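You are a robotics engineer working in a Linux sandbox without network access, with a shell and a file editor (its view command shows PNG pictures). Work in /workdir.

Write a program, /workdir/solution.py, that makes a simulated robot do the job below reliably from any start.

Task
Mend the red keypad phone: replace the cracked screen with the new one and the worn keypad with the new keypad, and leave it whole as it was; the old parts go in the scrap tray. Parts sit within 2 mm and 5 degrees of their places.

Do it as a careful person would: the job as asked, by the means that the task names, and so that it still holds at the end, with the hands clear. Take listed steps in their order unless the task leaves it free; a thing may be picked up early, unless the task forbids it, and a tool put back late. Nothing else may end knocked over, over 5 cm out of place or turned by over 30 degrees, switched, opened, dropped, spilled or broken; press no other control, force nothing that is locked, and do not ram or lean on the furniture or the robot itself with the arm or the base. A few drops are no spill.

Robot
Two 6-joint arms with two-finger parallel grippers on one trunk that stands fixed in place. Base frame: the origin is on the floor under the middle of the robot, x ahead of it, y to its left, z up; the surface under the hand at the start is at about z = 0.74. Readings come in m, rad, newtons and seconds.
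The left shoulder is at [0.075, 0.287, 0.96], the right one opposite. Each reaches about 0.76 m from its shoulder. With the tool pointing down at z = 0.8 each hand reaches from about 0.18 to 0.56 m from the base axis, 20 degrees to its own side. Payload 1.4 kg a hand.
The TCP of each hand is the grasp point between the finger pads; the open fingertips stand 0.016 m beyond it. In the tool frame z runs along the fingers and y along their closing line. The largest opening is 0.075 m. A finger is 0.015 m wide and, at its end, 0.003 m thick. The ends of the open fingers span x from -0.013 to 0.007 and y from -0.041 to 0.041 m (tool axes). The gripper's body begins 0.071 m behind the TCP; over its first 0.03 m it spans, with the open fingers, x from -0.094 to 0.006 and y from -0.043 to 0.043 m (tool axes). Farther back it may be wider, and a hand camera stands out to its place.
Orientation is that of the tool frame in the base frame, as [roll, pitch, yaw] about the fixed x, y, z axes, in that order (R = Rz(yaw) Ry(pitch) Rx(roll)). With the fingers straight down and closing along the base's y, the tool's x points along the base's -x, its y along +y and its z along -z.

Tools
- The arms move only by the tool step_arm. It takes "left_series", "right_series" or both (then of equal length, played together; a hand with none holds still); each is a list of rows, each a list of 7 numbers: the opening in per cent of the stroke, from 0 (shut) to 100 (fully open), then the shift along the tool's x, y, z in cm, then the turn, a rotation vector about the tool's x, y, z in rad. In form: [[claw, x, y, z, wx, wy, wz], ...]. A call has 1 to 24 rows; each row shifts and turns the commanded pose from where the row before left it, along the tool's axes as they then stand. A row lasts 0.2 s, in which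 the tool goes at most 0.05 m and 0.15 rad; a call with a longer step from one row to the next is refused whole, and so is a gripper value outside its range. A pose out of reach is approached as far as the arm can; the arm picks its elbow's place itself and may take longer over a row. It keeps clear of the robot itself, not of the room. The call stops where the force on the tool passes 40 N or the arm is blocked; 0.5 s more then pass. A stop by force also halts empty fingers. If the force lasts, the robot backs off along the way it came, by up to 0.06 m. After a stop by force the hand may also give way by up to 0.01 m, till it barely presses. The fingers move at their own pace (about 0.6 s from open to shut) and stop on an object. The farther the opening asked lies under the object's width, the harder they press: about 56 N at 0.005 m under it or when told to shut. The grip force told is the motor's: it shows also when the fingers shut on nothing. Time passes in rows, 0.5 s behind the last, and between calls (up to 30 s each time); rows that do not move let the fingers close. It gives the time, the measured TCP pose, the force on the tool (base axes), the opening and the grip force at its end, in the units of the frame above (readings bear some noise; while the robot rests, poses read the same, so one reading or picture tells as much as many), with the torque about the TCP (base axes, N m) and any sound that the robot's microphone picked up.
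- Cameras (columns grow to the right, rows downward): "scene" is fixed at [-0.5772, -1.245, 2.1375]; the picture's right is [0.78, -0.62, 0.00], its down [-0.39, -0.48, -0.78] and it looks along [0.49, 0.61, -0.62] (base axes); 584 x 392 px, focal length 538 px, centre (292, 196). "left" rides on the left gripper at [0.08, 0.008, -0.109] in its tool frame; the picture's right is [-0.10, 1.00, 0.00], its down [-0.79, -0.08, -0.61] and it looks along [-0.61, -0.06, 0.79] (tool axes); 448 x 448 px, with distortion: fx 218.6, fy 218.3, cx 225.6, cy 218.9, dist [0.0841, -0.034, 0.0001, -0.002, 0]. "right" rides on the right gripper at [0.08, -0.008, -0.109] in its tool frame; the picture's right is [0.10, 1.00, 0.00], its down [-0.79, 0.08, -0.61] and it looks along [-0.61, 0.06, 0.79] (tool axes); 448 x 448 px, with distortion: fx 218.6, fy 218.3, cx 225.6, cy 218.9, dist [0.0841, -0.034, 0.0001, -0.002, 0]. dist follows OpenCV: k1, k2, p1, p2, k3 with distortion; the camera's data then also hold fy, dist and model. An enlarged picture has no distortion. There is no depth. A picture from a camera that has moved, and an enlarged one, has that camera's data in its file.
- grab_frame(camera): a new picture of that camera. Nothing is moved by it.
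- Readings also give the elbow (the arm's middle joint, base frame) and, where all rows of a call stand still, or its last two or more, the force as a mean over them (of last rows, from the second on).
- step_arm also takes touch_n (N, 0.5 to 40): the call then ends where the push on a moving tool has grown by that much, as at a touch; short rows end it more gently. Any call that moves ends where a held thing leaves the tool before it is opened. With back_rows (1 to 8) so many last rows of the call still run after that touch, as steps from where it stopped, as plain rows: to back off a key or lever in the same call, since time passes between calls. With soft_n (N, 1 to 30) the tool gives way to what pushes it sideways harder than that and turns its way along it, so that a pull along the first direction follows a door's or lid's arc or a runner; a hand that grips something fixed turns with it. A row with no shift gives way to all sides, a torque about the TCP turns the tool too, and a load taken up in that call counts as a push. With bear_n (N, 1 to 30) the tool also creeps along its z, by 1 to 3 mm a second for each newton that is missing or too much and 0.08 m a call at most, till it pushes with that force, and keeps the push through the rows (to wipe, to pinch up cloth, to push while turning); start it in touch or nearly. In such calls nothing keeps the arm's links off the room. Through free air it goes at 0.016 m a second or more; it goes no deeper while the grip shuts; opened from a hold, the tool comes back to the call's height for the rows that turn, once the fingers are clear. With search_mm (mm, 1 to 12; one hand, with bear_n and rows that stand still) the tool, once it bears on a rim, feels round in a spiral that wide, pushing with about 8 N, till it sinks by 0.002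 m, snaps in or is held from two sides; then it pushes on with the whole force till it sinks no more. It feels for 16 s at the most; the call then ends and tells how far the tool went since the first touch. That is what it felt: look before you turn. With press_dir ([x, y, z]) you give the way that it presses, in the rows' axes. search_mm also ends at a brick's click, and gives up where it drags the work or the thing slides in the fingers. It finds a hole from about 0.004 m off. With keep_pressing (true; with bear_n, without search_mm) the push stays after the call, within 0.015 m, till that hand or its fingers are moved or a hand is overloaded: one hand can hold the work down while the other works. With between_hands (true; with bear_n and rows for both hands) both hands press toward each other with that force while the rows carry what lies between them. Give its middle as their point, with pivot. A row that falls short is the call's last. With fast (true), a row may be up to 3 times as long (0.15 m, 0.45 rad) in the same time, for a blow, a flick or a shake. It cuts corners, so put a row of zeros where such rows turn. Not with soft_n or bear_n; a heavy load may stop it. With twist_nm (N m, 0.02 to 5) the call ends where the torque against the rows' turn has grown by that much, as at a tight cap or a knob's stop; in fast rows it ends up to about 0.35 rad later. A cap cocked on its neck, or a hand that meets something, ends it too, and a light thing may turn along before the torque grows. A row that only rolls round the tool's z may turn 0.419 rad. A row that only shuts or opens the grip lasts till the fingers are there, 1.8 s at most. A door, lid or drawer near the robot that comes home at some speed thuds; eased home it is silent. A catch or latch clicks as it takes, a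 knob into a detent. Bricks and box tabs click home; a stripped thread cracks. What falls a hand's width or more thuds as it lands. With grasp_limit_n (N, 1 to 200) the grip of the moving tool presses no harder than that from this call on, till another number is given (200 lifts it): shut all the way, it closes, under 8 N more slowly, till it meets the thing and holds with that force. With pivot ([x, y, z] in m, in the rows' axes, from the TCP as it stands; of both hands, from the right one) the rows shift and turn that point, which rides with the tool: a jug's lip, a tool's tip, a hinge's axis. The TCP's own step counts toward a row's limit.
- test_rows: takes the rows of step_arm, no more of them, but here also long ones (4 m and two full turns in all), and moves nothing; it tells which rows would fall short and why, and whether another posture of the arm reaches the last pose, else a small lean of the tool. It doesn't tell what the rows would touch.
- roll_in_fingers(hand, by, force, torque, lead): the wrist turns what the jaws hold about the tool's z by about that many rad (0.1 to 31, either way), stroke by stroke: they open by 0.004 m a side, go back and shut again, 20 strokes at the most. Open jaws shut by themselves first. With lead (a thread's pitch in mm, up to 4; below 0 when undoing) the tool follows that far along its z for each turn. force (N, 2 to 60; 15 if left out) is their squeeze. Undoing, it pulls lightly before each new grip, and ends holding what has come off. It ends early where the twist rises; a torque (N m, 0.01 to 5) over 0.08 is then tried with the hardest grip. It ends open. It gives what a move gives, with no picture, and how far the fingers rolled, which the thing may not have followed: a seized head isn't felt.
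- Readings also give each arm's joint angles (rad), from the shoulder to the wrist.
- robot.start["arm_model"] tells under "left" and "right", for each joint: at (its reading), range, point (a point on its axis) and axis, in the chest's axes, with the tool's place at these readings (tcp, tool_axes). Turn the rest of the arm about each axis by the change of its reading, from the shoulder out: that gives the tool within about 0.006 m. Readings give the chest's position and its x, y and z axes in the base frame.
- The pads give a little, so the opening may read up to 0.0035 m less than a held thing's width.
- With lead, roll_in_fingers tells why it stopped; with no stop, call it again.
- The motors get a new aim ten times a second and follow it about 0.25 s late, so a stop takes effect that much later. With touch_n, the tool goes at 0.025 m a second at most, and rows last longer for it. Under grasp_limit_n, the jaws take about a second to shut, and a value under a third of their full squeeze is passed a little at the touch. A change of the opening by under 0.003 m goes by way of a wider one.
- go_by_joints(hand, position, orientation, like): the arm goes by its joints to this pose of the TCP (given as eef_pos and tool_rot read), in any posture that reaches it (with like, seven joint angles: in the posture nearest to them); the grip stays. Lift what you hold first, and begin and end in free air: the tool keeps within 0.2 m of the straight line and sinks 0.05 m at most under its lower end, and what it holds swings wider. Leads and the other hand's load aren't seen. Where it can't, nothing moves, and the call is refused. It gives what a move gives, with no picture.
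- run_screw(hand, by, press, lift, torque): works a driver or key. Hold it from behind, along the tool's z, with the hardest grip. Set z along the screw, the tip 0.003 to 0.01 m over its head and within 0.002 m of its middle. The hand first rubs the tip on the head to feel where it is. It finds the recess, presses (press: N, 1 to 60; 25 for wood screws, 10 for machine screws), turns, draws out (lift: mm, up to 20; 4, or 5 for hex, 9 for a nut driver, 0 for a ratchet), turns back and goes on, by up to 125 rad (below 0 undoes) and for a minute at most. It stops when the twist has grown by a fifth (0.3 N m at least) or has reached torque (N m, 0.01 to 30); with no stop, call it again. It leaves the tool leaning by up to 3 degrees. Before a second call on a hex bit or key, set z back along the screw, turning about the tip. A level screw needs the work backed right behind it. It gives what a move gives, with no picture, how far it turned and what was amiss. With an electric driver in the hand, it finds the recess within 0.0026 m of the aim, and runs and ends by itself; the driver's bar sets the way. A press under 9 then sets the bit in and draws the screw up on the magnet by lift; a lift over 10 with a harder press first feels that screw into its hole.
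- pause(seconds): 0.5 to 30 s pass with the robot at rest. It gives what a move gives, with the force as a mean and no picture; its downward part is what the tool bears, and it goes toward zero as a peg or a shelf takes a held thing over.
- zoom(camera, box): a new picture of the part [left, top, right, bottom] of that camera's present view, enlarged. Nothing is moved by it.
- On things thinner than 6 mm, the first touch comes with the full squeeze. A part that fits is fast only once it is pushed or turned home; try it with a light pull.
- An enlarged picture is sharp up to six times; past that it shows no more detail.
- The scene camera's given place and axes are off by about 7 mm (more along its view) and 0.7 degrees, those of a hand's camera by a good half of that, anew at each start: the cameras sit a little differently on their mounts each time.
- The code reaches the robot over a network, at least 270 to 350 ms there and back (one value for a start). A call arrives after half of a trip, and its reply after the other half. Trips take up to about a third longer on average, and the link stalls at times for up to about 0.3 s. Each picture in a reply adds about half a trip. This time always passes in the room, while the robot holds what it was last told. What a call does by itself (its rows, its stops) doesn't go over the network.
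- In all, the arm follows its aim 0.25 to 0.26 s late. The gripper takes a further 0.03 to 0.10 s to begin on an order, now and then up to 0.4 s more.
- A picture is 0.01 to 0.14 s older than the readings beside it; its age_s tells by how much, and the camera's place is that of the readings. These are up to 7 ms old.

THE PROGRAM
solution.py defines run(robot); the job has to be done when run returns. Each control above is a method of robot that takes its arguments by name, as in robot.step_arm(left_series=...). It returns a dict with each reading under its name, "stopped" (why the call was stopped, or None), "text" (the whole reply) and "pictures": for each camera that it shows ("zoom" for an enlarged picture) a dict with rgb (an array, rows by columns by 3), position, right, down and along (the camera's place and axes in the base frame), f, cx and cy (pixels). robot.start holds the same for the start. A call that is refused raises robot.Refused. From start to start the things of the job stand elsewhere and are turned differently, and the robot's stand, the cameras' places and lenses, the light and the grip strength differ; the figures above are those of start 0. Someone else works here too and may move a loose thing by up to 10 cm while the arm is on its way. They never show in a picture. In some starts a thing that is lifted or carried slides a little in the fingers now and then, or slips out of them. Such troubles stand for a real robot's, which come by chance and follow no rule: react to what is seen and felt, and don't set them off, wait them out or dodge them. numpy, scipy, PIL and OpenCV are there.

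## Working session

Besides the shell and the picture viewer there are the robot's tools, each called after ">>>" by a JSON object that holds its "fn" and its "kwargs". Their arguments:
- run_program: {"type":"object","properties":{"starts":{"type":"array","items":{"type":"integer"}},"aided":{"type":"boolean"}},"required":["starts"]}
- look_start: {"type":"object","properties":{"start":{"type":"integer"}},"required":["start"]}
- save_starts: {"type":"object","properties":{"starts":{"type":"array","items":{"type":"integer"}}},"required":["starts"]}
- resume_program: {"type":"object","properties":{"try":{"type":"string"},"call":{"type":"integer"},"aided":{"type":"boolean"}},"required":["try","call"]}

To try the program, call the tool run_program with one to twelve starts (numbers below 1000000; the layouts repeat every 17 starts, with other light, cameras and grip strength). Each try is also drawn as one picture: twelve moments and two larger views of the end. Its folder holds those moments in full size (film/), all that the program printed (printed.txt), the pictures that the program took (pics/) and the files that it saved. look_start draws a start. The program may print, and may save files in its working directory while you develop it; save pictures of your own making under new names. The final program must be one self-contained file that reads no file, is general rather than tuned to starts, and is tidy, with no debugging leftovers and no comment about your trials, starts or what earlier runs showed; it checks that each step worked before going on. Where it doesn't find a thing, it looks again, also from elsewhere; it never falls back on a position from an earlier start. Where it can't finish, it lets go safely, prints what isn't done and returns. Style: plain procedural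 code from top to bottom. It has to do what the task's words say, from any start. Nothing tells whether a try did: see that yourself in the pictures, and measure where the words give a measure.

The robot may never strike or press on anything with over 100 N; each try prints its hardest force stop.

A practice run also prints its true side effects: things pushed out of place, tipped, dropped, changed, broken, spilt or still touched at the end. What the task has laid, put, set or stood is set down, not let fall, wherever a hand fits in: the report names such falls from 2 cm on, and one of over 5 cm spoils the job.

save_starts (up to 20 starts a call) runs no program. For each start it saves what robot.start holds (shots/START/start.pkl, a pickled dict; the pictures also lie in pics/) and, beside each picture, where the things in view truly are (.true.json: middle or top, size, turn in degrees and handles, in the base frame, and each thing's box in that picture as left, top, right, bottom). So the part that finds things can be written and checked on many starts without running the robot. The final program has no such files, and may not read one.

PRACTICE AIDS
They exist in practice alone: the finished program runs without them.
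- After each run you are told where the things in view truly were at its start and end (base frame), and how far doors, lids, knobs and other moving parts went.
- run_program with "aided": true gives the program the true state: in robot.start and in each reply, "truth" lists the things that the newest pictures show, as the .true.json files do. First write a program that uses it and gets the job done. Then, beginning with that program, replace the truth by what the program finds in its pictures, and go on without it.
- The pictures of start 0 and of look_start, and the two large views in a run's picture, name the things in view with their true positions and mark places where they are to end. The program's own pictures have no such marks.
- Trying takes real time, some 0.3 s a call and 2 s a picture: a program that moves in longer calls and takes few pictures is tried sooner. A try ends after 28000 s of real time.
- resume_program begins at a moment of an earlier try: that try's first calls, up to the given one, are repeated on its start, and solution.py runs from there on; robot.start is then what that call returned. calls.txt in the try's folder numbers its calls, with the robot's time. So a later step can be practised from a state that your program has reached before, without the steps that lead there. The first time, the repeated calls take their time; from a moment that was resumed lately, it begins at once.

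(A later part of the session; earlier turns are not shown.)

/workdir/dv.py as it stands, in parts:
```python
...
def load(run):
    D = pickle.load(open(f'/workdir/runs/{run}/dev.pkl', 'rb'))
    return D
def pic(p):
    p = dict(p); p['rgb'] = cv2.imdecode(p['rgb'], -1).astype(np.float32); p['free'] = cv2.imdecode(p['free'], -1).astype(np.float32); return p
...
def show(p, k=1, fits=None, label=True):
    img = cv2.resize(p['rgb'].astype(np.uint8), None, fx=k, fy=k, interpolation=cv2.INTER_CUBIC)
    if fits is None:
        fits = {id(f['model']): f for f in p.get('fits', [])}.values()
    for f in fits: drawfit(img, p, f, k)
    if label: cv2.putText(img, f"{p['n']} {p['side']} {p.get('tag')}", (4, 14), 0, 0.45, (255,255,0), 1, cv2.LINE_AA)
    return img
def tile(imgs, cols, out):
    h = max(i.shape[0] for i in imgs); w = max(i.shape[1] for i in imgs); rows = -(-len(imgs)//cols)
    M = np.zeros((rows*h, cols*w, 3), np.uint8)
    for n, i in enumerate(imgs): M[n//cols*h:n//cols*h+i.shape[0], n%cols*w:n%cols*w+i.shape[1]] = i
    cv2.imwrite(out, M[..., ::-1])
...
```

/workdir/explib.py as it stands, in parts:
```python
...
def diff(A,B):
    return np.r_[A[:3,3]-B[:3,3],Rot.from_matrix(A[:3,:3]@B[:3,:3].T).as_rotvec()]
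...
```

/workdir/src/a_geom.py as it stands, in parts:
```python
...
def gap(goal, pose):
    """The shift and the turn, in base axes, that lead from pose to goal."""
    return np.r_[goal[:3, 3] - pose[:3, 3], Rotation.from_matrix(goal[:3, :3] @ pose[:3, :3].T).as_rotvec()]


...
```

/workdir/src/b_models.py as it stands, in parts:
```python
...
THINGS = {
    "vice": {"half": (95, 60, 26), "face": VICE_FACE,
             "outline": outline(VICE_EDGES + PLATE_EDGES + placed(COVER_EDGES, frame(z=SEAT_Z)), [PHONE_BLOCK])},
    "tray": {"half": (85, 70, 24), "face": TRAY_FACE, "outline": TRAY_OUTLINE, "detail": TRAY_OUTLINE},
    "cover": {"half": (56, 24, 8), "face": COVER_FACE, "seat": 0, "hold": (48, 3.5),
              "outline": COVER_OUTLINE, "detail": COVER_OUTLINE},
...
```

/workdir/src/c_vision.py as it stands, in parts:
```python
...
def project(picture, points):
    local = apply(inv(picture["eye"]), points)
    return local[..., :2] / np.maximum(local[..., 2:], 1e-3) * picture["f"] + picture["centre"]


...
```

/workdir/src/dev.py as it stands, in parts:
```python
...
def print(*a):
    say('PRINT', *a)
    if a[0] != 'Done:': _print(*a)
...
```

```bash
cd /workdir; ./pr 017_start16 | grep -v "^\[[0-9]* [0-9]*s\]    send" | cut -c1-150 | sed -n 1,260p
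```

```text
[6 12s] look_around vice right [420.  -1. 740.] 0.225 [ 32.7  18.7   2.2  52.3   2.3 -30.4]
[8 16s] look_around vice right [452.7  17.7 740. ] 0.12 [  1.1  -0.8   2.   58.1   7.  -35.4]
[11 26s] look_around vice left [454.3  11.2 740. ] 0.12 [ -0.4  -7.5   4.5   5.3  -8.2 -32.6]
[11 26s] PRINT Done: find the phone
[13 31s] look_around tray left [454.3 291.2 740. ] 0.21500000000000002 [   2.6   29.7   -3.2   -6.7   -8.1 3037.2]
[13 31s] choose cover left 10 0
[15 36s] phone 0.82 [  1.6  -1.5  -3.2 -24.2  -8.1   2.6]
[16 36s] sight cover 1.0 [ 0.3 -0.1 -0.2  3.6 -9.7  0.9]
[16 36s]    miss [ -0.    1.3 -36.5 -13.8 -11.4   2.2]
[18 40s] sight cover 1.0 [ 1.5  1.2  1.2 -7.   1.4  4. ]
[18 40s]    miss [  1.1   0.8 -10.5  -8.2  -0.9   1.6]
[20 43s] sight cover 0.99 [-0.4  0.5 -1.2  3.   5.4 -2.5]
[20 43s]    miss [-0.1  0.6  1.6 -4.6  2.9 -0.4]
[22 45s] sight cover 0.99 [ 0.  -0.   0.5  0.2  0.   0.3]
[22 45s]    miss [-0.2  0.2  1.7 -5.1  2.9  5.1]
[24 48s] sight cover 0.98 [ 0.2  0.1  0.3  0.8 -1.2  0.3]
[24 48s]    miss [-0.4  0.2  1.6 -4.1  3.   5.1]
[26 50s] sight cover 0.99 [-0.4 -0.2 -0.3 -1.3  1.5  1.7]
[26 50s]    miss [ 0.8 -0.9 -0.4 -9.  -3.6  4. ]
[28 56s] REPLY step_arm ['heard: pop'] None
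[29 56s] held cover 0.99 [-1.9  0.8 -1.7 -2.   5.1 -0.2]
[29 56s] picked cover 0.047
[31 60s] held cover 1.01 [ 0.   0.  -0.   3.7 -0.1 -0.7]
[32 64s] set down cover [-2.  -0.6 -1.2 -1.4  2.9 -3.7]
[35 68s] sight cover 0.99 [  0.5   0.8   0.3   6.2 -15.4   0.7]
[35 68s] PRINT Done: take the cover off
[35 68s] choose worn keypad left 10 0
[37 72s] phone 0.88 [ 0.5 -0.3  0.1  0.5  2.7  0.3]
[38 72s] sight worn keypad 0.95 [-0.7  0.1  1.1  5.8  3.1  1.5]
[38 72s]    miss [  1.4  -0.3 -29.3   9.9   9.3   3.6]
[40 75s] sight worn keypad 0.98 [ 0.4 -0.2 -0.1 -2.3 -1.3 -0.3]
[40 75s]    miss [ -2.6   2.8 -15.2   6.2   8.2   0.1]
[42 79s] sight worn keypad 0.98 [ 0.9  1.2 -0.1 -1.6  0.1  1.8]
[42 79s]    miss [ 2.9 -1.9  3.7 -9.9 -9.   2.3]
[44 81s] sight worn keypad 0.97 [ 0.1  0.4  0.3 -0.1  0.6 -0.8]
[44 81s]    miss [-2.   2.  -3.6 -1.   2.8  1.5]
[46 84s] sight worn keypad 0.98 [ 0.1 -0.5 -0.3 -0.9 -1.9  0.1]
[46 84s]    miss [  2.3  -1.5   2.6 -10.3  -8.5   1.7]
[48 86s] sight worn keypad 0.98 [0.1 0.2 0.1 1.3 0.8 1.5]
[48 86s]    miss [ 0.5 -0.6  1.3 -6.1 -2.5  9. ]
[50 88s] sight worn keypad 0.97 [-0.2  0.1 -0.1 -0.3  0.9 -0.6]
[50 88s]    miss [-0.1 -0.3  0.9 -5.9 -0.8  8.4]
[53 94s] held worn keypad 0.98 [-0.2  0.1 -0.1 -2.6 -0.1 -2.2]
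[53 94s] picked worn keypad 0.035
[56 101s] sight tray 1.0 [-4.1  2.1  1.6 14.3 -3.1 -4.1]
[58 105s] held worn keypad 0.97 [-0.   0.  -0.   1.8 -0.3  1.6]
[59 109s] set down worn keypad [-0.2  0.6 -0.5 -0.2  1.9  2.4]
[62 113s] sight worn keypad 0.98 [ 0.6  0.7  1.1 10.6 -3.6  2.1]
[62 113s] PRINT Done: scrap the worn keypad
[62 113s] choose cracked screen left 10 0
[64 118s] phone 0.77 [-0.9  2.5 -1.4  2.8  1.7 -0.5]
[65 118s] sight cracked screen 1.0 [-0.2  0.   0.6  0.7  0.6  0.2]
[65 118s]    miss [ -0.9   3.  -28.1   0.9   0.7   4. ]
[67 122s] sight cracked screen 1.0 [ 2.7  0.7  2.8 -4.6 -5.7  3.2]
[67 122s]    miss [  2.6   0.4 -13.5  -2.2  -3.4   2.6]
[69 125s] sight cracked screen 1.0 [-0.3  0.2 -1.2  1.   1.3  1.2]
[69 125s]    miss [ 4.  -0.8  0.2 -6.4 -9.5  2.2]
[71 127s] sight cracked screen 1.0 [0.2 0.3 0.1 0.2 0.1 1. ]
[71 127s]    miss [-1.   0.3  0.3 -4.3 11.4  0.1]
[74 132s] held cracked screen 1.0 [-0.1 -0.3  0.2 -1.1  0.8 -0.1]
[74 132s] picked cracked screen 0.035
[77 140s] sight tray 1.0 [ 1.  -2.3  1.4 -1.1 -0.3  1. ]
[79 143s] held cracked screen 1.0 [ 0.   0.  -0.   0.9 -0.5  0.8]
[80 147s] set down cracked screen [-1.6 -0.1 -0.6 -1.   1.3  1.8]
[83 151s] sight cracked screen 1.0 [ 1.  -3.3  1.   1.5 -3.4 11.2]
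[83 151s] PRINT Done: scrap the cracked screen
[86 158s] look_around new screen right [ 454.3 -208.8  740. ] 0.151 [ 76.    2.4   4.8 -24.4 -49.3 480.1]
[86 158s] choose new screen right 15 0
[88 164s] sight new screen 1.0 [ -6.3   5.1   5.2 -11.3  22.2  -3.2]
[88 164s]    miss [ -4.9   4.  -24.2 -13.9  20.5  -6.9]
[90 166s] sight new screen 1.0 [-1.2  2.2 -0.2 -5.   1.5  4.3]
[90 166s]    miss [ -1.5   2.2 -16.1  -8.2   3.2   7.4]
[92 169s] sight new screen 1.0 [-0.5  0.3  0.4 -0.5 -1.7  1.7]
[92 169s]    miss [  1.7   0.9   1.5   4.8 -11.1   1.2]
[94 172s] sight new screen 1.0 [0.2 0.2 0.1 5.3 0.2 0. ]
[94 172s]    miss [-0.1  0.4  0.6  4.2 -5.4  0.9]
[97 177s] held new screen 1.0 [  0.1  -0.5   0.3 -15.3  -7.5  -0.5]
[97 177s] picked new screen 0.035
[99 182s] held new screen 1.0 [  1.1  -0.   -0.2 -11.7 -51.1  -5.8]
[99 182s] phone 0.95 [  0.5   2.5  -1.2 -25.3   0.9   6.5]
[101 185s] held new screen 0.97 [   1.2   -0.1    0.5  -11.4 -100.5   -9.5]
[101 185s] phone 0.92 [-0.4 -2.1 -1.   1.4  5.6  1. ]
[101 185s]    miss [-1.   0.4 -2.9 17.3 98.4 12.9]
[103 188s] held new screen 0.94 [   0.7   -0.4    1.4  -45.6 -117.3  -20.1]
[103 188s] phone 0.85 [ 0.7 -0.9 -1.8 -7.8  1.8 -1.1]
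[103 188s]    miss [  2.4  -1.4  -8.3  28.3 119.   23.4]
[105 190s] held new screen 0.88 [-0.6  0.3 -1.1 35.2 81.7 17.3]
[105 190s] phone 0.91 [1.7 1.1 3.  8.9 1.  4.7]
[105 190s]    miss [  6.    0.6  -2.  -65.9 -34.3  -2.2]
[107 193s] held new screen 0.95 [ -0.3  -0.    0.3  -2.2 -11.8   6.6]
[107 193s] phone 0.95 [-2.6 -0.5 -0.9 -4.8 -6.1 -1.2]
[107 193s]    miss [ 18.6   9.1  -0.4 -22.6   7.2  -8.4]
[109 195s] held new screen 0.9 [-0.2 -0.  -0.   4.1 13.9  0.8]
[109 195s] phone 0.81 [-1.3 -0.8 -0.6 -6.   6.5 -0.1]
[109 195s]    miss [ 31.3  18.5   0.1 -54.6  51.3   6.7]
[111 198s] held new screen 1.0 [-0.9  0.4 -0.5 42.1 28.  20.3]
[111 198s] phone 0.73 [-1.6 -1.5 -0.8  1.8  5.8  3. ]
[111 198s]    miss [  49.6   31.9    2.5 -157.9  151.4   28.4]
[112 200s] REPLY step_arm ['stops so far: 1, the hardest at 40 N', 'stopped in row 4 (right hand): the force on the tool passed its limit at 40 N (the
[113 200s] held new screen 1.0 [   0.9   -0.1   -0.6   -0.6 -111.6   14.5]
[113 200s] phone 0.05 [-26.5   0.3 -11.5 -29.4 -19.8  38.3]
[113 200s] PRINT Trying again: the phone cannot be made out
[114 204s] REPLY step_arm ['stops so far: 1, the hardest at 40 N'] None
[115 206s] REPLY step_arm ['stops so far: 1, the hardest at 40 N'] None
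[116 206s] held new screen 1.0 [-0.3 -0.   0.3  3.4  6.2  0.8]
[117 208s] REPLY step_arm ['stops so far: 1, the hardest at 40 N'] None
[117 208s] set down new screen [ 74.5  51.6  72.7 -12.1 -32.9 -11.3]
[117 208s] PRINT Trying again: something is in the way under the new screen
[118 210s] REPLY step_arm ['stops so far: 1, the hardest at 40 N'] None
[119 210s] held new screen 1.0 [-0.  -0.   0.  -0.   0.2  0.1]
[120 216s] REPLY step_arm ['stops so far: 1, the hardest at 40 N'] None
[121 218s] REPLY step_arm ['stops so far: 1, the hardest at 40 N'] None
[121 218s] set down new screen [-21.  -35.7   1.6 -41.   16.6 -17.8]
[122 220s] REPLY step_arm ['stops so far: 1, the hardest at 40 N'] None
[123 222s] REPLY step_arm ['stops so far: 1, the hardest at 40 N'] None
[124 222s] sight new screen 0.5 [ -4.3  -9.1  -2.4  -7.6 -44.9  99.8]
[125 222s] look_around new screen right [301.4 -19.8 741.6] 0.131 [ -5.1 -13.3  -0.7  10.4 -15.1  74.1]
[126 222s] sight new screen 1.0 [ -0.2  -0.1   0.4 -10.9   6.5  -2.5]
[126 222s] choose new screen right 5 1
[127 229s] REPLY step_arm ['stops so far: 1, the hardest at 40 N'] None
[128 229s] sight new screen 0.93 [ 2.6 -0.4 -0.4  5.9 -5.  -1.7]
[128 229s]    miss [ 29.7  42.2 -27.7  65.8 -17.    5.1]
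[129 232s] REPLY step_arm ['stops so far: 1, the hardest at 40 N'] None
[130 232s] sight new screen 1.0 [-1.7  2.6  0.2  5.7  2.4 -1.6]
[130 232s]    miss [ -9.4  -0.  -15.9  -9.6  20.1   3.3]
[131 235s] REPLY step_arm ['stops so far: 1, the hardest at 40 N'] None
[132 235s] sight new screen 1.0 [-0.3 -0.2  0.2 -0.9 -0.4 -1.1]
[132 235s]    miss [-1.3  5.8  0.2 -0.9  0.8  2.9]
[133 238s] REPLY step_arm ['stops so far: 1, the hardest at 40 N'] None
[134 238s] sight new screen 1.0 [-0.9  0.9 -0.3 -0.7 -1.3  3.5]
[134 238s]    miss [-1.3  5.7  0.2 -1.2  0.9  2.9]
[135 240s] REPLY step_arm ['stops so far: 1, the hardest at 40 N'] None
[136 240s] sight new screen 1.0 [-0.4  0.2 -0.1 -0.1  0.8  0. ]
[136 240s]    miss [-1.3  5.7  0.3 -0.3  1.8  1.6]
[137 242s] REPLY step_arm ['stops so far: 1, the hardest at 40 N'] None
[138 242s] sight new screen 1.0 [ 0.   0.2  0.   0.2 -0.8  0.5]
[138 242s]    miss [-1.3  5.7  0.3  2.6  4.8  2. ]
[139 245s] REPLY step_arm ['stops so far: 1, the hardest at 40 N'] None
[140 245s] sight new screen 1.0 [ 0.2  0.1  0.4  1.  -0.7  0.3]
[140 245s]    miss [-1.3  5.6  0.4  4.2  6.1  0.9]
[141 247s] REPLY step_arm ['stops so far: 1, the hardest at 40 N'] None
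[142 247s] sight new screen 1.0 [-0.3  0.1 -0.1  0.1  1.3 -0.2]
[142 247s]    miss [-1.2  5.3  0.4  4.5  7.2  2.3]
[143 250s] REPLY step_arm ['stops so far: 1, the hardest at 40 N'] None
[144 250s] sight new screen 1.0 [-0.2  0.  -0.1 -0.1  0.7 -0.7]
[144 250s]    miss [-1.2  5.3  0.3  4.7  7.6  2.3]
[145 252s] REPLY step_arm ['stops so far: 1, the hardest at 40 N'] None
[146 252s] sight new screen 1.0 [ 0.   0.3 -0.1 -0.1 -1.5  0.8]
[146 252s]    miss [-1.2  5.2  0.4  4.8  8.1  2.5]
[147 254s] REPLY step_arm ['stops so far: 1, the hardest at 40 N'] None
[148 254s] sight new screen 1.0 [-0.2  0.2  0.   1.3  0.9  0.6]
[148 254s]    miss [-1.2  5.2  0.3  6.6  9.8  3.1]
[149 257s] REPLY step_arm ['stops so far: 1, the hardest at 40 N'] None
[150 257s] sight new screen 1.0 [-0.2  0.3 -0.1  0.7  0.5 -0.6]
[150 257s]    miss [-1.2  5.2  0.3  8.2 11.7  2.8]
[151 259s] REPLY step_arm ['stops so far: 1, the hardest at 40 N'] None
[152 259s] sight new screen 1.0 [-0.1  0.1  0.3  0.1 -0.3  0.8]
[152 259s]    miss [-1.2  5.2  0.2 11.2 14.8  2.6]
[153 261s] REPLY step_arm ['stops so far: 1, the hardest at 40 N'] None
[154 261s] sight new screen 1.0 [-0.1  0.1 -0.1  0.2  0.4 -0.6]
[154 261s]    miss [-1.2  5.1  0.1 14.7 18.7  2.1]
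[155 264s] REPLY step_arm ['stops so far: 1, the hardest at 40 N'] None
[155 264s] PRINT Trying again: the fingers do not get round the new screen
[156 266s] REPLY step_arm ['stops so far: 1, the hardest at 40 N'] None
[156 266s] choose new screen right 5 1
[157 270s] REPLY step_arm ['stops so far: 1, the hardest at 40 N'] None
[158 270s] sight new screen 1.0 [ 0.8 -1.3  0.3 -5.7  1.5  0.1]
[158 270s]    miss [ -7.2 -10.  -29.1 -81.5  -1.5  14.5]
[159 273s] REPLY step_arm ['stops so far: 1, the hardest at 40 N'] None
[160 273s] sight new screen 1.0 [ 0.9 -2.5 -0.5 -0.5 -3.1 -2.5]
[160 273s]    miss [11.   8.2 -9.  88.4 11.3  7.8]
[161 276s] REPLY step_arm ['stops so far: 1, the hardest at 40 N'] None
[162 276s] sight new screen 1.0 [-1.1  2.1  0.2  0.4  2.5  3.7]
[162 276s]    miss [ -5.   -0.8  -2.4 -65.4 -20.5  -4.8]
[163 278s] REPLY step_arm ['stops so far: 1, the hardest at 40 N'] None
[164 278s] sight new screen 1.0 [ 1.3 -2.3 -0.3 -1.1 -3.6 -6.3]
[164 278s]    miss [ 6.7 -0.5 -0.4 33.8 25.7 -3.9]
[165 280s] REPLY step_arm ['stops so far: 1, the hardest at 40 N'] None
[166 280s] sight new screen 1.0 [-1.3  2.5  0.1  4.3  3.3 -0.2]
[166 280s]    miss [ -9.3   3.2  -0.5 -14.3  28.2  -2.3]
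[167 283s] REPLY step_arm ['stops so far: 1, the hardest at 40 N'] None
[168 283s] sight new screen 1.0 [-0.  -1.8 -0.1 -4.4 -1.3 -2.7]
[168 283s]    miss [ 3.6 -0.2 -0.3 25.7 28.3 -5.1]
[169 285s] REPLY step_arm ['stops so far: 1, the hardest at 40 N'] None
[170 285s] sight new screen 1.0 [0.5 1.  0.1 3.3 1.  0.8]
[170 285s]    miss [-3.   1.5 -0.5 -3.  20.1  6.1]
[171 287s] REPLY step_arm ['stops so far: 1, the hardest at 40 N'] None
[172 287s] sight new screen 1.0 [-0.4 -0.3 -0.  -0.3 -1.5  1.9]
[172 287s]    miss [  2.7  -3.2  -0.4  -0.6  19.5 -25.2]
[173 290s] REPLY step_arm ['stops so far: 1, the hardest at 40 N'] None
[174 290s] sight new screen 1.0 [ 1.2 -0.4  0.2  0.6  0.7 -4.8]
[174 290s]    miss [ -0.5   0.   -0.3  -1.3  19.3 -12.5]
[175 292s] REPLY step_arm ['stops so far: 1, the hardest at 40 N'] None
[176 295s] REPLY step_arm ['stops so far: 1, the hardest at 40 N'] None
[177 295s] held new screen 1.0 [ 0.  -0.   0.2  0.4  1.3  2. ]
[177 295s] picked new screen 0.035
[178 299s] REPLY step_arm ['stops so far: 1, the hardest at 40 N'] None
[179 299s] held new screen 1.0 [-0.  -0.   0.  -0.7  0.3  0.4]
[180 303s] REPLY step_arm ['stops so far: 1, the hardest at 40 N'] None
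[180 303s] set down new screen [ 1.  -1.   1.6  0.4 -3.  -2. ]
[181 304s] REPLY step_arm ['stops so far: 1, the hardest at 40 N'] None
[182 306s] REPLY step_arm ['stops so far: 1, the hardest at 40 N'] None
[183 306s] sight new screen 1.0 [-1.   1.   0.8 10.  -5.7  4.6]
[183 306s] choose new screen left 10 0
[184 312s] REPLY step_arm ['stops so far: 1, the hardest at 40 N'] None
[185 317s] REPLY step_arm ['stops so far: 1, the hardest at 40 N'] None
[186 317s] sight new screen 1.0 [ -1.9  -6.3  -0.7 -16.1  14.7   2.9]
[186 317s]    miss [ -5.2  -5.6 -29.1 -27.2  19.5  -3.2]
[187 320s] REPLY step_arm ['stops so far: 1, the hardest at 40 N'] None
[188 320s] sight new screen 1.0 [-0.1 -0.3  0.  -3.7  2.   0.8]
[188 320s]    miss [ -3.1  -2.2 -12.7 -10.8   7.7  -6.2]
[189 323s] REPLY step_arm ['stops so far: 1, the hardest at 40 N'] None
[190 323s] sight new screen 1.0 [-0.3 -0.1 -0.1  0.5  0.3 -0.5]
[190 323s]    miss [-0.7 -2.5  0.4 -5.1  2.1 -5.1]
[191 325s] REPLY step_arm ['stops so far: 1, the hardest at 40 N'] None
[192 325s] sight new screen 1.0 [-0.1 -0.3  0.1 -0.1 -0.1 -0.3]
[192 325s]    miss [-0.7 -2.5  0.5 -4.5  2.  -5. ]
[193 328s] REPLY step_arm ['stops so far: 1, the hardest at 40 N'] None
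[194 328s] sight new screen 1.0 [ 0.1 -0.1  0.  -1.8  0.3 -0.4]
[194 328s]    miss [-0.7 -2.5  0.6 -4.4  1.7 -5.4]
[195 330s] REPLY step_arm ['stops so far: 1, the hardest at 40 N'] None
[196 330s] sight new screen 1.0 [ 0.2  0.3 -0.2  0.3 -0.2  0.4]
[196 330s]    miss [-0.7 -2.4  0.5 -4.1  0.9 -5.5]
[197 332s] REPLY step_arm ['stops so far: 1, the hardest at 40 N'] None
[198 332s] sight new screen 1.0 [ 0.  -0.2  0.1 -0.6  0.2  0.3]
[198 332s]    miss [-0.6 -2.4  0.5 -3.1  0.3 -5.6]
[199 335s] REPLY step_arm ['stops so far: 1, the hardest at 40 N'] None
[200 335s] sight new screen 1.0 [-0.1 -0.1  0.1  0.7 -1.7 -1.2]
[200 335s]    miss [ 0.2  0.6  0.3 11.7 -7.3 -4.8]
[201 337s] REPLY step_arm ['stops so far: 1, the hardest at 40 N'] None
[202 340s] REPLY step_arm ['stops so far: 1, the hardest at 40 N'] None
[203 340s] held new screen 1.0 [-0.  -0.6  0.4 -2.6 -0.3  1.8]
[203 340s] picked new screen 0.035
[204 344s] REPLY step_arm ['stops so far: 1, the hardest at 40 N'] None
[205 344s] held new screen 1.0 [ 0.2 -0.  -0.2 -3.3 -4.3 -0.9]
[205 344s] phone 0.79 [ 2.1  0.7  1.6 -6.8 -1.2  2.5]
[206 348s] REPLY step_arm ['stops so far: 1, the hardest at 40 N'] None
[207 348s] held new screen 1.0 [-0.  -0.  -0.1  0.4  1.9  0.8]
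[207 348s] phone 0.81 [-1.2 -1.2 -0.3  2.4 -1.7 -3.8]
[207 348s]    miss [-1.4 -1.9 -2.4 -5.6 -1.4 -1.5]
[208 350s] REPLY step_arm ['stops so far: 1, the hardest at 40 N'] None
[209 350s] held new screen 1.0 [ 0.1 -0.  -0.1 -1.4 -1.2 -0.7]
[209 350s] phone 0.84 [-0.  -0.6 -0.1 -1.2  1.2  0.7]
[209 350s]    miss [ 0.4 -0.2  0.9  8.5 -7.7  1.6]
[210 353s] REPLY step_arm ['stops so far: 1, the hardest at 40 N'] None
[211 353s] held new screen 1.0 [ 0.   0.  -0.   0.8 -1.  -0.2]
[211 353s] phone 0.87 [ 0.4  0.7 -0.   2.7 -1.7  2.2]
[211 353s]    miss [ 0.3 -0.2  1.   7.4 -6.5  1.4]
[212 356s] REPLY step_arm ['stops so far: 1, the hardest at 40 N'] None
[213 356s] held new screen 1.0 [ 0.1 -0.   0.   0.2 -0.5 -0.1]
[213 356s] phone 0.86 [-0.2  0.3 -0.4  2.2 -0.3  0.4]
[213 356s] >>> seated? [ 1.2 -0.5  0.9 -9.2  5.  -1.7] 
[214 358s] REPLY step_arm ['stops so far: 1, the hardest at 40 N'] None
[215 361s] REPLY step_arm ['stops so far: 1, the hardest at 40 N'] None
[216 361s] phone 0.86 [ 0.5 -0.4  1.7 -3.4 -1.6 -1.2]
[217 361s] sight new screen 1.0 [-0.6  0.2 -0.4 10.  -3.8  1.2]
[217 361s] >>> seated? [ 0.2 -0.2  0.5  0.8  1.3 -0.5] 
[217 361s] PRINT Done: fit the new screen
[218 367s] REPLY step_arm ['stops so far: 1, the hardest at 40 N'] None
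[219 370s] REPLY step_arm ['stops so far: 1, the hardest at 40 N'] None
```

```bash
cd /workdir && cat dv.py | head -60; cat > t30.py <<'EOF'
import pickle,sys,numpy as np
np.set_printoptions(precision=3,suppress=True,linewidth=200)
D=pickle.load(open(f'runs/{sys.argv[1]}/dev.pkl','rb'))
a,b=int(sys.argv[2]),int(sys.argv[3])
for s in D['sends']:
    if a<=s['n']<=b: print(s['n'],s['side'][0],s['angles'],np.round((s['aim']-s['angles'])*1e3),s['F'],s['op'],(s['tool'][:3,3]*1e3).round(1))
EOF
python3 t30.py 017_start16 92 135; grep -n "stopped in" runs/017_start16/log.txt | cut -c1-600
```

```text
"""offline helpers on dev.pkl"""
import pickle, glob, sys
src = ''.join(open(f).read() for f in sorted(glob.glob('/workdir/src/[a-h]_*.py')))
LAST = {}
REF={}; MATCH=[]
def DEV_match(v): MATCH.append(round(float(v),3))
def DEV_refine(pose,found,visible): REF[id(pose)]=(found>0.5,visible)
def DEV_fit(picture, model, pose, share, guess, prior): LAST.update(model=model, pose=pose, share=share, found=REF[id(pose)][0], visible=REF[id(pose)][1], guess=guess, prior=prior, eye=picture['eye']); REF.clear(); ALL.append(dict(LAST)); del ALL[:-50]
ALL=[]
def DEV_snap(*a): pass
def say(*a): pass
exec(src)
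np.set_printoptions(precision=2, suppress=True, linewidth=200)
def load(run):
    D = pickle.load(open(f'/workdir/runs/{run}/dev.pkl', 'rb'))
    return D
def pic(p):
    p = dict(p); p['rgb'] = cv2.imdecode(p['rgb'], -1).astype(np.float32); p['free'] = cv2.imdecode(p['free'], -1).astype(np.float32); return p
def drawfit(img, p, f, k=1):
    p = dict(p, eye=f.get('eye', p['eye'])); m = f['model']
    a = project(p, apply(f['pose'], m['at'] - 0.6*m['half'])); b = project(p, apply(f['pose'], m['at'] + 0.6*m['half']))
    for u, v, fo, vi in zip(a, b, f['found'], f['visible']):
        if vi or fo: cv2.line(img, tuple(np.int32(((u+.5)*k-.5)*16)), tuple(np.int32(((v+.5)*k-.5)*16)), (0,255,0) if fo else (255,0,255), 1, cv2.LINE_AA, 4)
def show(p, k=1, fits=None, label=True):
    img = cv2.resize(p['rgb'].astype(np.uint8), None, fx=k, fy=k, interpolation=cv2.INTER_CUBIC)
    if fits is None:
        fits = {id(f['model']): f for f in p.get('fits', [])}.values()
    for f in fits: drawfit(img, p, f, k)
    if label: cv2.putText(img, f"{p['n']} {p['side']} {p.get('tag')}", (4, 14), 0, 0.45, (255,255,0), 1, cv2.LINE_AA)
    return img
def tile(imgs, cols, out):
    h = max(i.shape[0] for i in imgs); w = max(i.shape[1] for i in imgs); rows = -(-len(imgs)//cols)
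    M = np.zeros((rows*h, cols*w, 3), np.uint8)
    for n, i in enumerate(imgs): M[n//cols*h:n//cols*h+i.shape[0], n%cols*w:n%cols*w+i.shape[1]] = i
    cv2.imwrite(out, M[..., ::-1])
def true_pose(truth, name):
    t = truth[name]; return frame(t['centre'][0], t['centre'][1], t['foot_top_z'][0], (t['yaw'] + 90) * DEG)
if __name__ == '__main__':
    D = load(sys.argv[1]); cols = int(sys.argv[2]); k = float(sys.argv[3]); sel = sys.argv[4:]
    raw = 'raw' in sel
    ps = [p for p in D['pics'] if str(p['n']) in sel or str(p.get('tag')) in sel]
    if not ps: print([(p['n'], p.get('tag')) for p in D['pics']])
    else: tile([show(pic(p), k, [] if raw else None) for p in ps], cols, '/workdir/o.png')
93 r [ 0.206  0.892  1.379  0.621  1.478 -0.262] [  5.   9. -14. -14.  -6.  -5.] [-3.2, -0.2, -0.2] 0.05 [ 519.2 -200.   767.9]
95 r [ 0.206  0.891  1.379  0.62   1.478 -0.262] [  5.   9. -14. -13.  -6.  -5.] [-2.7, -0.6, 0.1] 0.035 [ 519.4 -199.7  768.1]
96 r [ 0.207  0.874  1.351  0.674  1.479 -0.262] [  4. -33.  -2.   5.  -6.  -5.] [1.5, 0.4, -1.6] 0.035 [ 519.  -199.4  781.9]
98 r [0.62  1.038 0.958 0.902 1.666 0.654] [ 4.  9. -6. 11. 10.  7.] [-2.1, -1.4, -0.4] 0.035 [476.9  10.7 802. ]
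100 r [0.615 1.138 0.805 1.003 1.642 0.644] [  0.  13. -11.  14.  -7.  -5.] [-7.5, -6.2, -0.8] 0.035 [477.6   8.7 792.1]
102 r [0.593 1.271 0.538 1.192 1.561 0.627] [ -5.  -0.  32.  -3.  -2. -11.] [-8.5, -5.4, 0.5] 0.035 [477.6  12.9 795.8]
104 r [0.56  1.377 0.347 1.316 1.46  0.586] [  -5.  163. -268.  186.   -2.  -13.] [1.5, 1.9, 3.0] 0.035 [475.    9.6 795.5]
106 r [0.582 1.155 0.791 1.089 1.52  0.604] [    3.   591. -1147.   636.    28.     3.] [6.8, 4.3, 5.1] 0.035 [457.1   0.6 789.8]
108 r [0.583 0.979 1.134 0.866 1.532 0.62 ] [    1.   936. -1831.  1039.    22.    -4.] [5.3, 2.4, 7.0] 0.035 [445.5  -9.6 789.7]
110 r [0.584 0.755 1.577 0.515 1.555 0.653] [    7.  1404. -2753.  1688.    18.   -37.] [10.4, 4.2, 5.7] 0.035 [424.9 -25.8 786.8]
112 r [0.586 0.612 1.987 0.581 1.585 0.644] [0. 0. 0. 0. 0. 0.] [-5.0, -3.1, 0.6] 0.035 [ 303.  -111.1  758.7]
114 r [0.582 0.89  1.084 1.299 1.583 0.643] [    4.   959. -1881.  1113.     2.     0.] [-0.8, -1.5, -1.7] 0.035 [389.3 -55.6 852. ]
115 r [0.77  1.299 0.34  1.47  1.574 0.823] [  23.  538. -753.  491.  -39.    9.] [-1.8, -2.4, 1.8] 0.035 [399.5  71.3 833.5]
117 r [0.769 1.292 0.368 1.47  1.573 0.823] [  35.   92.  353. -193.  -60.   13.] [0.7, -0.1, -1.7] 0.035 [396.1  67.9 830.5]
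118 r [0.775 1.042 0.459 1.507 1.575 0.827] [  29.  326.  237. -140.  -63.   10.] [-4.2, -5.5, -2.1] 0.035 [390.3  66.1 928.7]
121 r [0.772 0.78  1.672 0.734 1.559 0.833] [ 38. 438.  40. -88. -71.   7.] [0.7, 1.9, 4.6] 0.035 [301.5 -18.9 759.4]
122 r [0.771 0.779 1.672 0.735 1.56  0.833] [ 39. 438.  40. -89. -72.   7.] [1.3, 1.5, 2.7] 0.0452 [301.6 -19.4 759.5]
123 r [0.773 0.6   1.799 0.806 1.559 0.832] [ 37. 408.  48. -74. -71.   8.] [1.9, 2.5, -0.8] 0.045 [277.1 -42.2 801.1]
127 r [0.77  0.483 2.044 0.592 1.633 0.698] [ 35. 435.  41. -96. -60.   0.] [-0.9, -0.2, 1.3] 0.05 [268.4 -75.1 786.6]
129 r [0.77  0.618 1.868 0.552 1.6   0.7  ] [ 34. 428.  34. -91. -76.  12.] [-1.5, -1.1, 0.2] 0.05 [305.2 -31.5 775.1]
131 r [0.771 0.644 1.906 0.508 1.594 0.702] [ 42. 436.  31. -88. -74.  19.] [-0.3, -0.7, 1.0] 0.0503 [297.1 -37.3 759.2]
133 r [0.775 0.644 1.906 0.506 1.595 0.702] [  42.  436.   31. -105.  -75.   26.] [0.2, -1.0, 1.0] 0.0503 [296.3 -36.4 758.9]
135 r [0.777 0.645 1.906 0.507 1.596 0.703] [  48.  435.   31. -110.  -76.   30.] [-0.6, -1.5, 2.5] 0.0503 [295.8 -36.2 758.7]
99:[112 200s] REPLY step_arm ['stops so far: 1, the hardest at 40 N', 'stopped in row 4 (right hand): the force on the tool passed its limit at 40 N (the readings are from after the stop); the commanded pose is now the measured one'] stopped in row 4 (right hand): the force on the tool passed its limit at 40 N (the readings are from after the stop); the commanded pose is now the measured one
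```

```bash
cd /workdir && python3 dv.py 017_start16 4 0.8 94 97 99 101 103 105 109 113 raw
```

```text
(no output)
```

View /workdir/o.png

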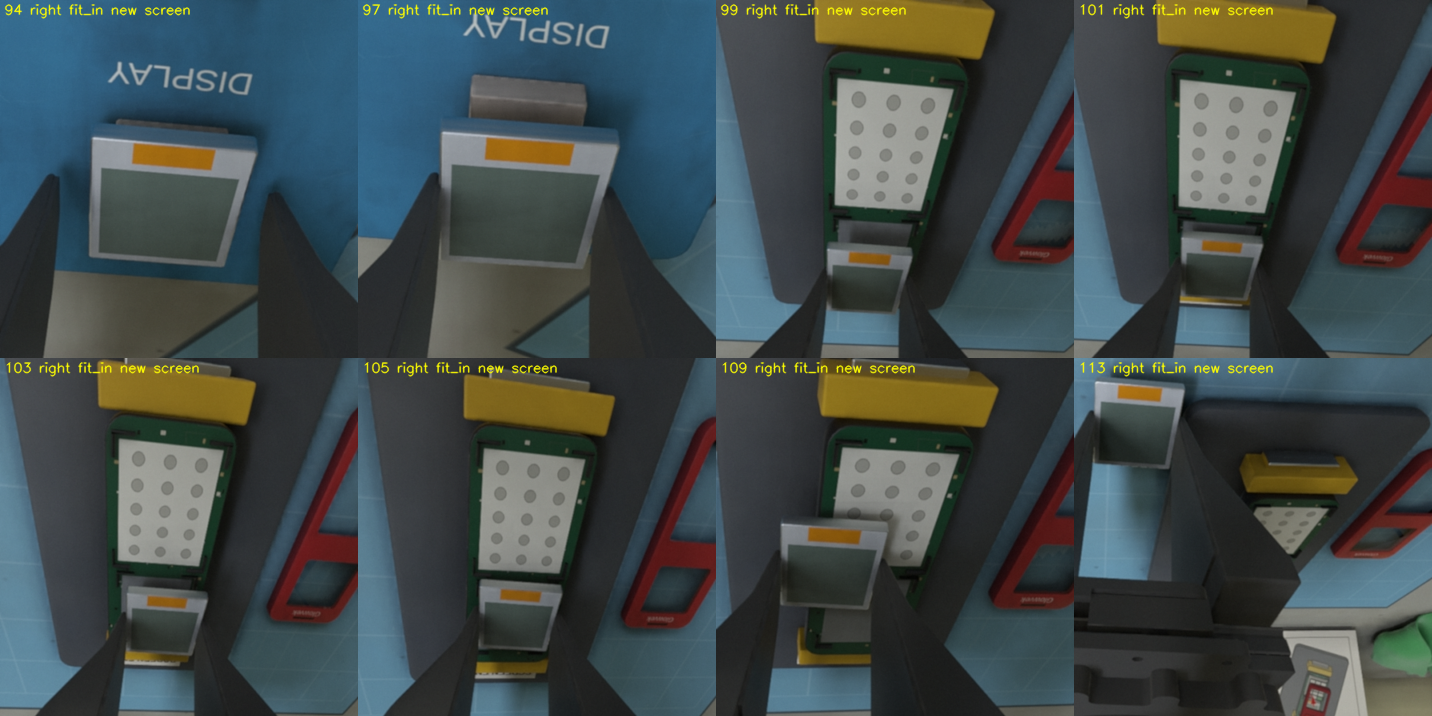

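```bash
cd /workdir && cat > t31.py <<'EOF'
from dv import *
D=load('017_start16')
for p in D['pics']:
    if 94<=p['n']<=119:
        t=p['truth']['new screen']; print(p['n'],np.array(t['centre'])*1e3,np.diff(t['foot_top_z'])*1e3,t['yaw'],{k:v for k,v in t.items() if k not in('name','centre','foot_top_z','yaw','box','boxes')}, p['opening'])
EOF
python3 t31.py; for s in 0 1 5 9 14 16; do echo == $s; grep "held" runs/017_start$s/log.txt | python3 -c "
import sys,re
for l in sys.stdin:
    v=[float(x) for x in re.findall(r'-?\d+\.\d*',l.split('[')[-1])]
    if max(map(abs,v[3:]))>20 or max(map(abs,v[:3]))>1: print(l.strip())
"; grep -h "heard" runs/017_start$s/log.txt | grep REPLY; done
```

```text
94 [ 521. -201.  755.] [5.] -61.0 {'size': [0.036, 0.042, 0.005], 'tilt': 0} 0.05
97 [ 521. -201.  768.] [5.] -61.0 {'size': [0.036, 0.042, 0.005], 'tilt': 1} 0.035
99 [480.   7. 788.] [6.] -90.0 {'size': [0.036, 0.042, 0.005], 'tilt': 1} 0.035
101 [481.  11. 778.] [8.] -90.0 {'size': [0.036, 0.042, 0.005], 'tilt': 3} 0.035
103 [478.  14. 782.] [12.] -89.0 {'size': [0.036, 0.042, 0.005], 'tilt': 8} 0.035
105 [474.  10. 777.] [17.] -89.0 {'size': [0.036, 0.042, 0.005], 'tilt': 13} 0.035
107 [462.   1. 775.] [13.] -88.0 {'size': [0.036, 0.042, 0.005], 'tilt': 9} 0.035
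109 [449.  -9. 775.] [12.] -89.0 {'size': [0.036, 0.042, 0.005], 'tilt': 7} 0.035
111 [432. -24. 773.] [17.] -91.0 {'size': [0.036, 0.042, 0.005], 'tilt': 13} 0.035
113 [368. -72. 757.] [13.] -91.0 {'size': [0.036, 0.042, 0.005], 'tilt': 9} 0.035
116 [399.  65. 815.] [7.] -91.0 {'size': [0.036, 0.042, 0.005], 'tilt': 2} 0.035
119 [391.  62. 910.] [12.] -90.0 {'size': [0.036, 0.042, 0.005], 'tilt': 7} 0.035
== 0
[86 174s] held new screen 1.0 [ 1.6 -0.5  1.4  0.8 -3.1  3.9]
[27 60s] REPLY step_arm ['heard: pop'] None
[189 368s] REPLY step_arm ['heard: snap'] None
== 1
[67 124s] held cracked screen 1.0 [  0.6  -0.5   0.6 -24.4  -1.4  28.3]
[92 170s] held new screen 1.0 [ -0.3  -0.9   0.5 -30.3   5.4  -2.4]
[28 56s] REPLY step_arm ['heard: pop'] None
[184 330s] REPLY step_arm ['heard: snap'] None
== 5
[64 124s] held cracked screen 1.0 [-0.5  1.2  0.1  5.7  1.8 -0.4]
[148 278s] held cover 1.0 [-0.2  1.3  0.7 -3.6  4.1 -0.4]
[22 50s] REPLY step_arm ['heard: pop'] None
[167 312s] REPLY step_arm ['heard: snap'] None
== 9
[158 291s] held cover 1.0 [-0.2 -1.2  0.5 -3.3  4.6  2.6]
[21 45s] REPLY step_arm ['heard: pop'] None
[181 329s] REPLY step_arm ['heard: snap'] None
== 14
[25 53s] held cover 1.0 [-0.2  1.5  0.1  5.1  0.5  0.7]
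[47 90s] held worn keypad 0.96 [-0.1 -1.3 -0.  -4.3 -0.5  3.3]
[126 235s] held new keypad 1.0 [ 0.6 -1.2  0.3 -9.9 -3.1 -0.6]
[128 241s] held new keypad 1.0 [  0.2   0.   -2.2  -1.  -31.8  -3.8]
[24 53s] REPLY step_arm ['heard: pop'] None
[184 343s] REPLY step_arm ['heard: snap'] None
== 16
[29 56s] held cover 0.99 [-1.9  0.8 -1.7 -2.   5.1 -0.2]
[99 182s] held new screen 1.0 [  1.1  -0.   -0.2 -11.7 -51.1  -5.8]
[101 185s] held new screen 0.97 [   1.2   -0.1    0.5  -11.4 -100.5   -9.5]
[103 188s] held new screen 0.94 [   0.7   -0.4    1.4  -45.6 -117.3  -20.1]
[105 190s] held new screen 0.88 [-0.6  0.3 -1.1 35.2 81.7 17.3]
[111 198s] held new screen 1.0 [-0.9  0.4 -0.5 42.1 28.  20.3]
[113 200s] held new screen 1.0 [   0.9   -0.1   -0.6   -0.6 -111.6   14.5]
[241 415s] held new keypad 1.0 [-1.1  1.4  0.5  3.9 -9.1 26. ]
[28 56s] REPLY step_arm ['heard: pop'] None
[296 508s] REPLY step_arm ['heard: snap', 'stops so far: 1, the hardest at 40 N'] None
```

```bash
cd /workdir && cat > t32.py <<'EOF'
from dv import *
D=load('017_start16'); ims=[]
for p in D['pics']:
    if p['n'] in (99,101,103,105,107,205):
        q=pic(p); fs=[f for f in p['fits'] if len(f['model']['at'])==len(THINGS['new screen']['detail']['at'])]
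        f=fs[-1]; print(p['n'],[(round(g['share'],2),(gap(g['pose'],g['guess'])*1e3).round(1).tolist()) for g in fs])
        k=4; img=show(q,k,[f]); c=project(dict(q,eye=f['eye']),f['pose'][:3,3])*k; x,y=int(c[0]),int(c[1]); ims.append(img[y-240:y+220,x-270:x+270])
tile(ims,3,'o.png')
EOF
python3 t32.py
```

```text
99 [(np.float64(1.0), [1.0, -0.0, -0.1, -11.9, -49.7, -5.6]), (np.float64(1.0), [0.1, 0.0, -0.1, 0.1, -1.4, -0.2])]
101 [(np.float64(0.97), [1.1, -0.1, 0.6, -10.7, -98.0, -9.1]), (np.float64(0.97), [0.1, 0.0, -0.1, -0.8, -2.5, -0.4])]
103 [(np.float64(0.96), [0.6, -0.4, 1.4, -40.0, -114.3, -16.8]), (np.float64(0.94), [0.1, -0.0, -0.0, -5.4, -3.1, -3.6])]
105 [(np.float64(0.88), [-0.6, 0.3, -1.1, 28.5, 79.3, 15.1]), (np.float64(0.88), [-0.0, 0.0, -0.0, 6.8, 2.4, 2.0])]
107 [(np.float64(0.95), [-0.2, -0.0, 0.3, -1.8, -11.5, 6.3]), (np.float64(0.95), [-0.0, -0.0, 0.0, -0.4, -0.3, 0.2])]
205 [(np.float64(1.0), [0.2, -0.0, -0.2, -3.1, -4.1, -1.0]), (np.float64(1.0), [0.0, -0.0, -0.0, -0.1, -0.2, 0.1])]
```

View /workdir/o.png

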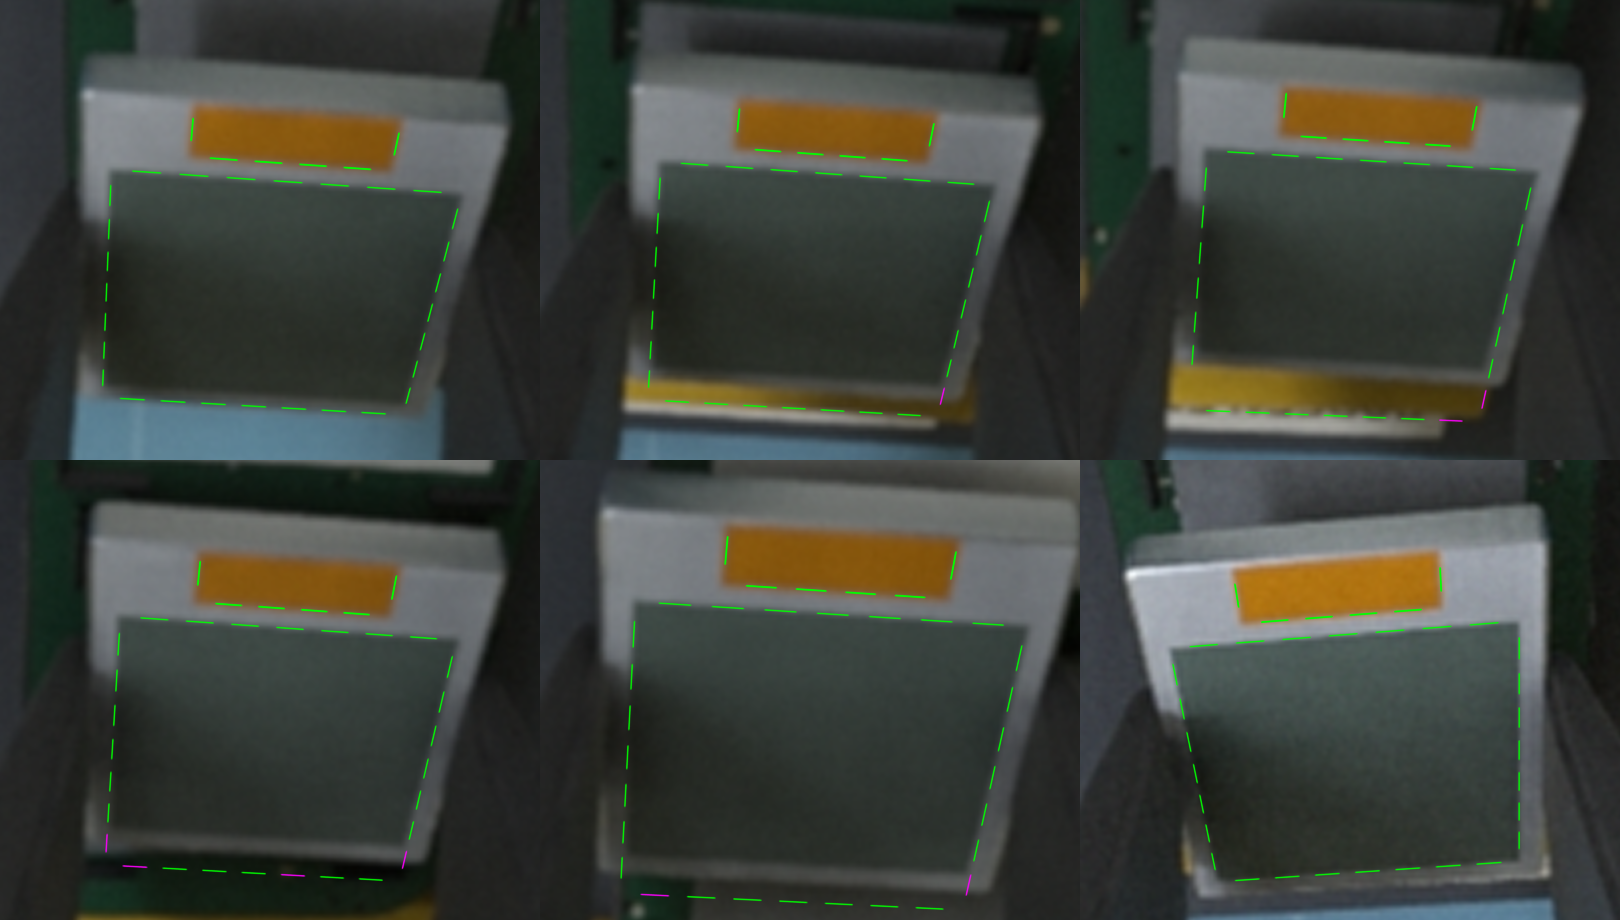

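```bash
cd /workdir && cat > mv.py <<'EOF'
"""when did bystander things move (aided runs)"""
import pickle,sys,numpy as np
for run in sys.argv[1:]:
    D=pickle.load(open(f'runs/{run}/dev.pkl','rb')); last={}; ln=0
    for p in D['pics']:
        for k,t in p['truth'].items():
            c=np.array(t.get('centre',t.get('top')))
            if k in last and np.abs(c-last[k]).max()>0.0015 and k.split()[-1] not in str(p['tag']).replace('close_up','cover') and k!='mend scrap': print(run,ln,p['n'],p['tag'],'|',k,((c-last[k])*1e3).round())
            last[k]=c
        ln=p['n']
EOF
python3 mv.py 017_start{0,1,5,9,14,16}; ./pr 017_start14 | sed -n 1,25p | cut -c1-150
```

```text
017_start0 59 61 scrap cracked screen | leaflet [-154. -314. -310.]
017_start0 63 66 scrap cracked screen | leaflet [154. 314. 310.]
017_start0 74 77 fit_in new screen | leaflet [-154. -314. -310.]
017_start0 79 81 fit_in new screen | leaflet [154. 314. 310.]
017_start0 88 90 fit_in new screen | leaflet [-154. -314. -310.]
017_start0 104 107 fit_in new screen | leaflet [154. 314. 310.]
017_start0 108 110 fit_in new keypad | leaflet [-154. -314. -310.]
017_start0 110 112 fit_in new keypad | leaflet [154. 314. 310.]
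017_start1 72 76 scrap cracked screen | worn keypad [ 2. -4.  0.]
017_start1 72 76 scrap cracked screen | scrap tray [ 1. -4.  0.]
017_start14 77 81 scrap cracked screen | worn keypad [ 0. -3.  0.]
017_start14 77 81 scrap cracked screen | scrap tray [ 0. -4.  0.]
017_start16 79 83 scrap cracked screen | worn keypad [ 0. -5.  0.]
017_start16 79 83 scrap cracked screen | scrap tray [ 0. -5.  0.]
[6 12s] look_around vice right [420.  -1. 740.] 0.225 [-73.1 -27.7   6.3  71.2  37.6 -50.7]
[8 16s] look_around vice right [346.9 -28.7 740. ] 0.12 [  5.5  -5.2   0.6  46.   17.9 -54.8]
[11 26s] look_around vice left [353.9 -38.3 740. ] 0.12 [  1.   -1.9   1.8  27.5   0.5 -37.9]
[11 26s] PRINT Done: find the phone
[13 32s] look_around tray left [353.9 241.7 740. ] 0.21500000000000002 [    3.8    -8.     -2.6   -29.5   -10.3 -3102.5]
[13 32s] choose cover left 10 0
[15 38s] phone 0.81 [ -0.5  -1.5  -0.7 -17.4   4.1  -0.8]
[16 38s] sight cover 1.0 [-0.   0.1 -0.1  1.9 -4.2  0.4]
[16 38s]    miss [  0.1   0.4 -31.2 -14.   -0.6  -3.2]
[18 42s] sight cover 1.0 [ 2.4  0.3  0.4 -1.8 -4.8  3.9]
[18 42s]    miss [  2.6  -0.2 -13.5  -4.2  -6.4   7. ]
[20 45s] sight cover 1.0 [ 0.2  0.9 -0.7  3.2 -0.5  1.7]
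[20 45s]    miss [-0.3  1.3 -1.4  5.2  2.3  2. ]
[22 47s] sight cover 0.99 [-0.1  0.  -0.3  1.1 -0.2 -0.4]
[22 47s]    miss [ 0.3 -1.6  0.6 -4.4  3.3 -7.3]
[24 53s] REPLY step_arm ['heard: pop'] None
[25 53s] held cover 1.0 [-0.2  1.5  0.1  5.1  0.5  0.7]
[25 53s] picked cover 0.047
[27 57s] held cover 1.0 [ 0.   0.   0.  -1.   0.4 -0.7]
[28 61s] set down cover [-0.2 -0.1 -2.3  1.6  0.  -1.7]
[31 65s] sight cover 0.99 [  0.5   0.4  -0.3   8.  -10.5   1.8]
[31 65s] PRINT Done: take the cover off
[31 65s] choose worn keypad left 10 0
[33 70s] phone 0.84 [ 1.  -1.1 -0.   1.7 -1.8  0.9]
[34 70s] sight worn keypad 0.97 [-0.5  0.1  0.9  3.3  1.8  0.7]
```

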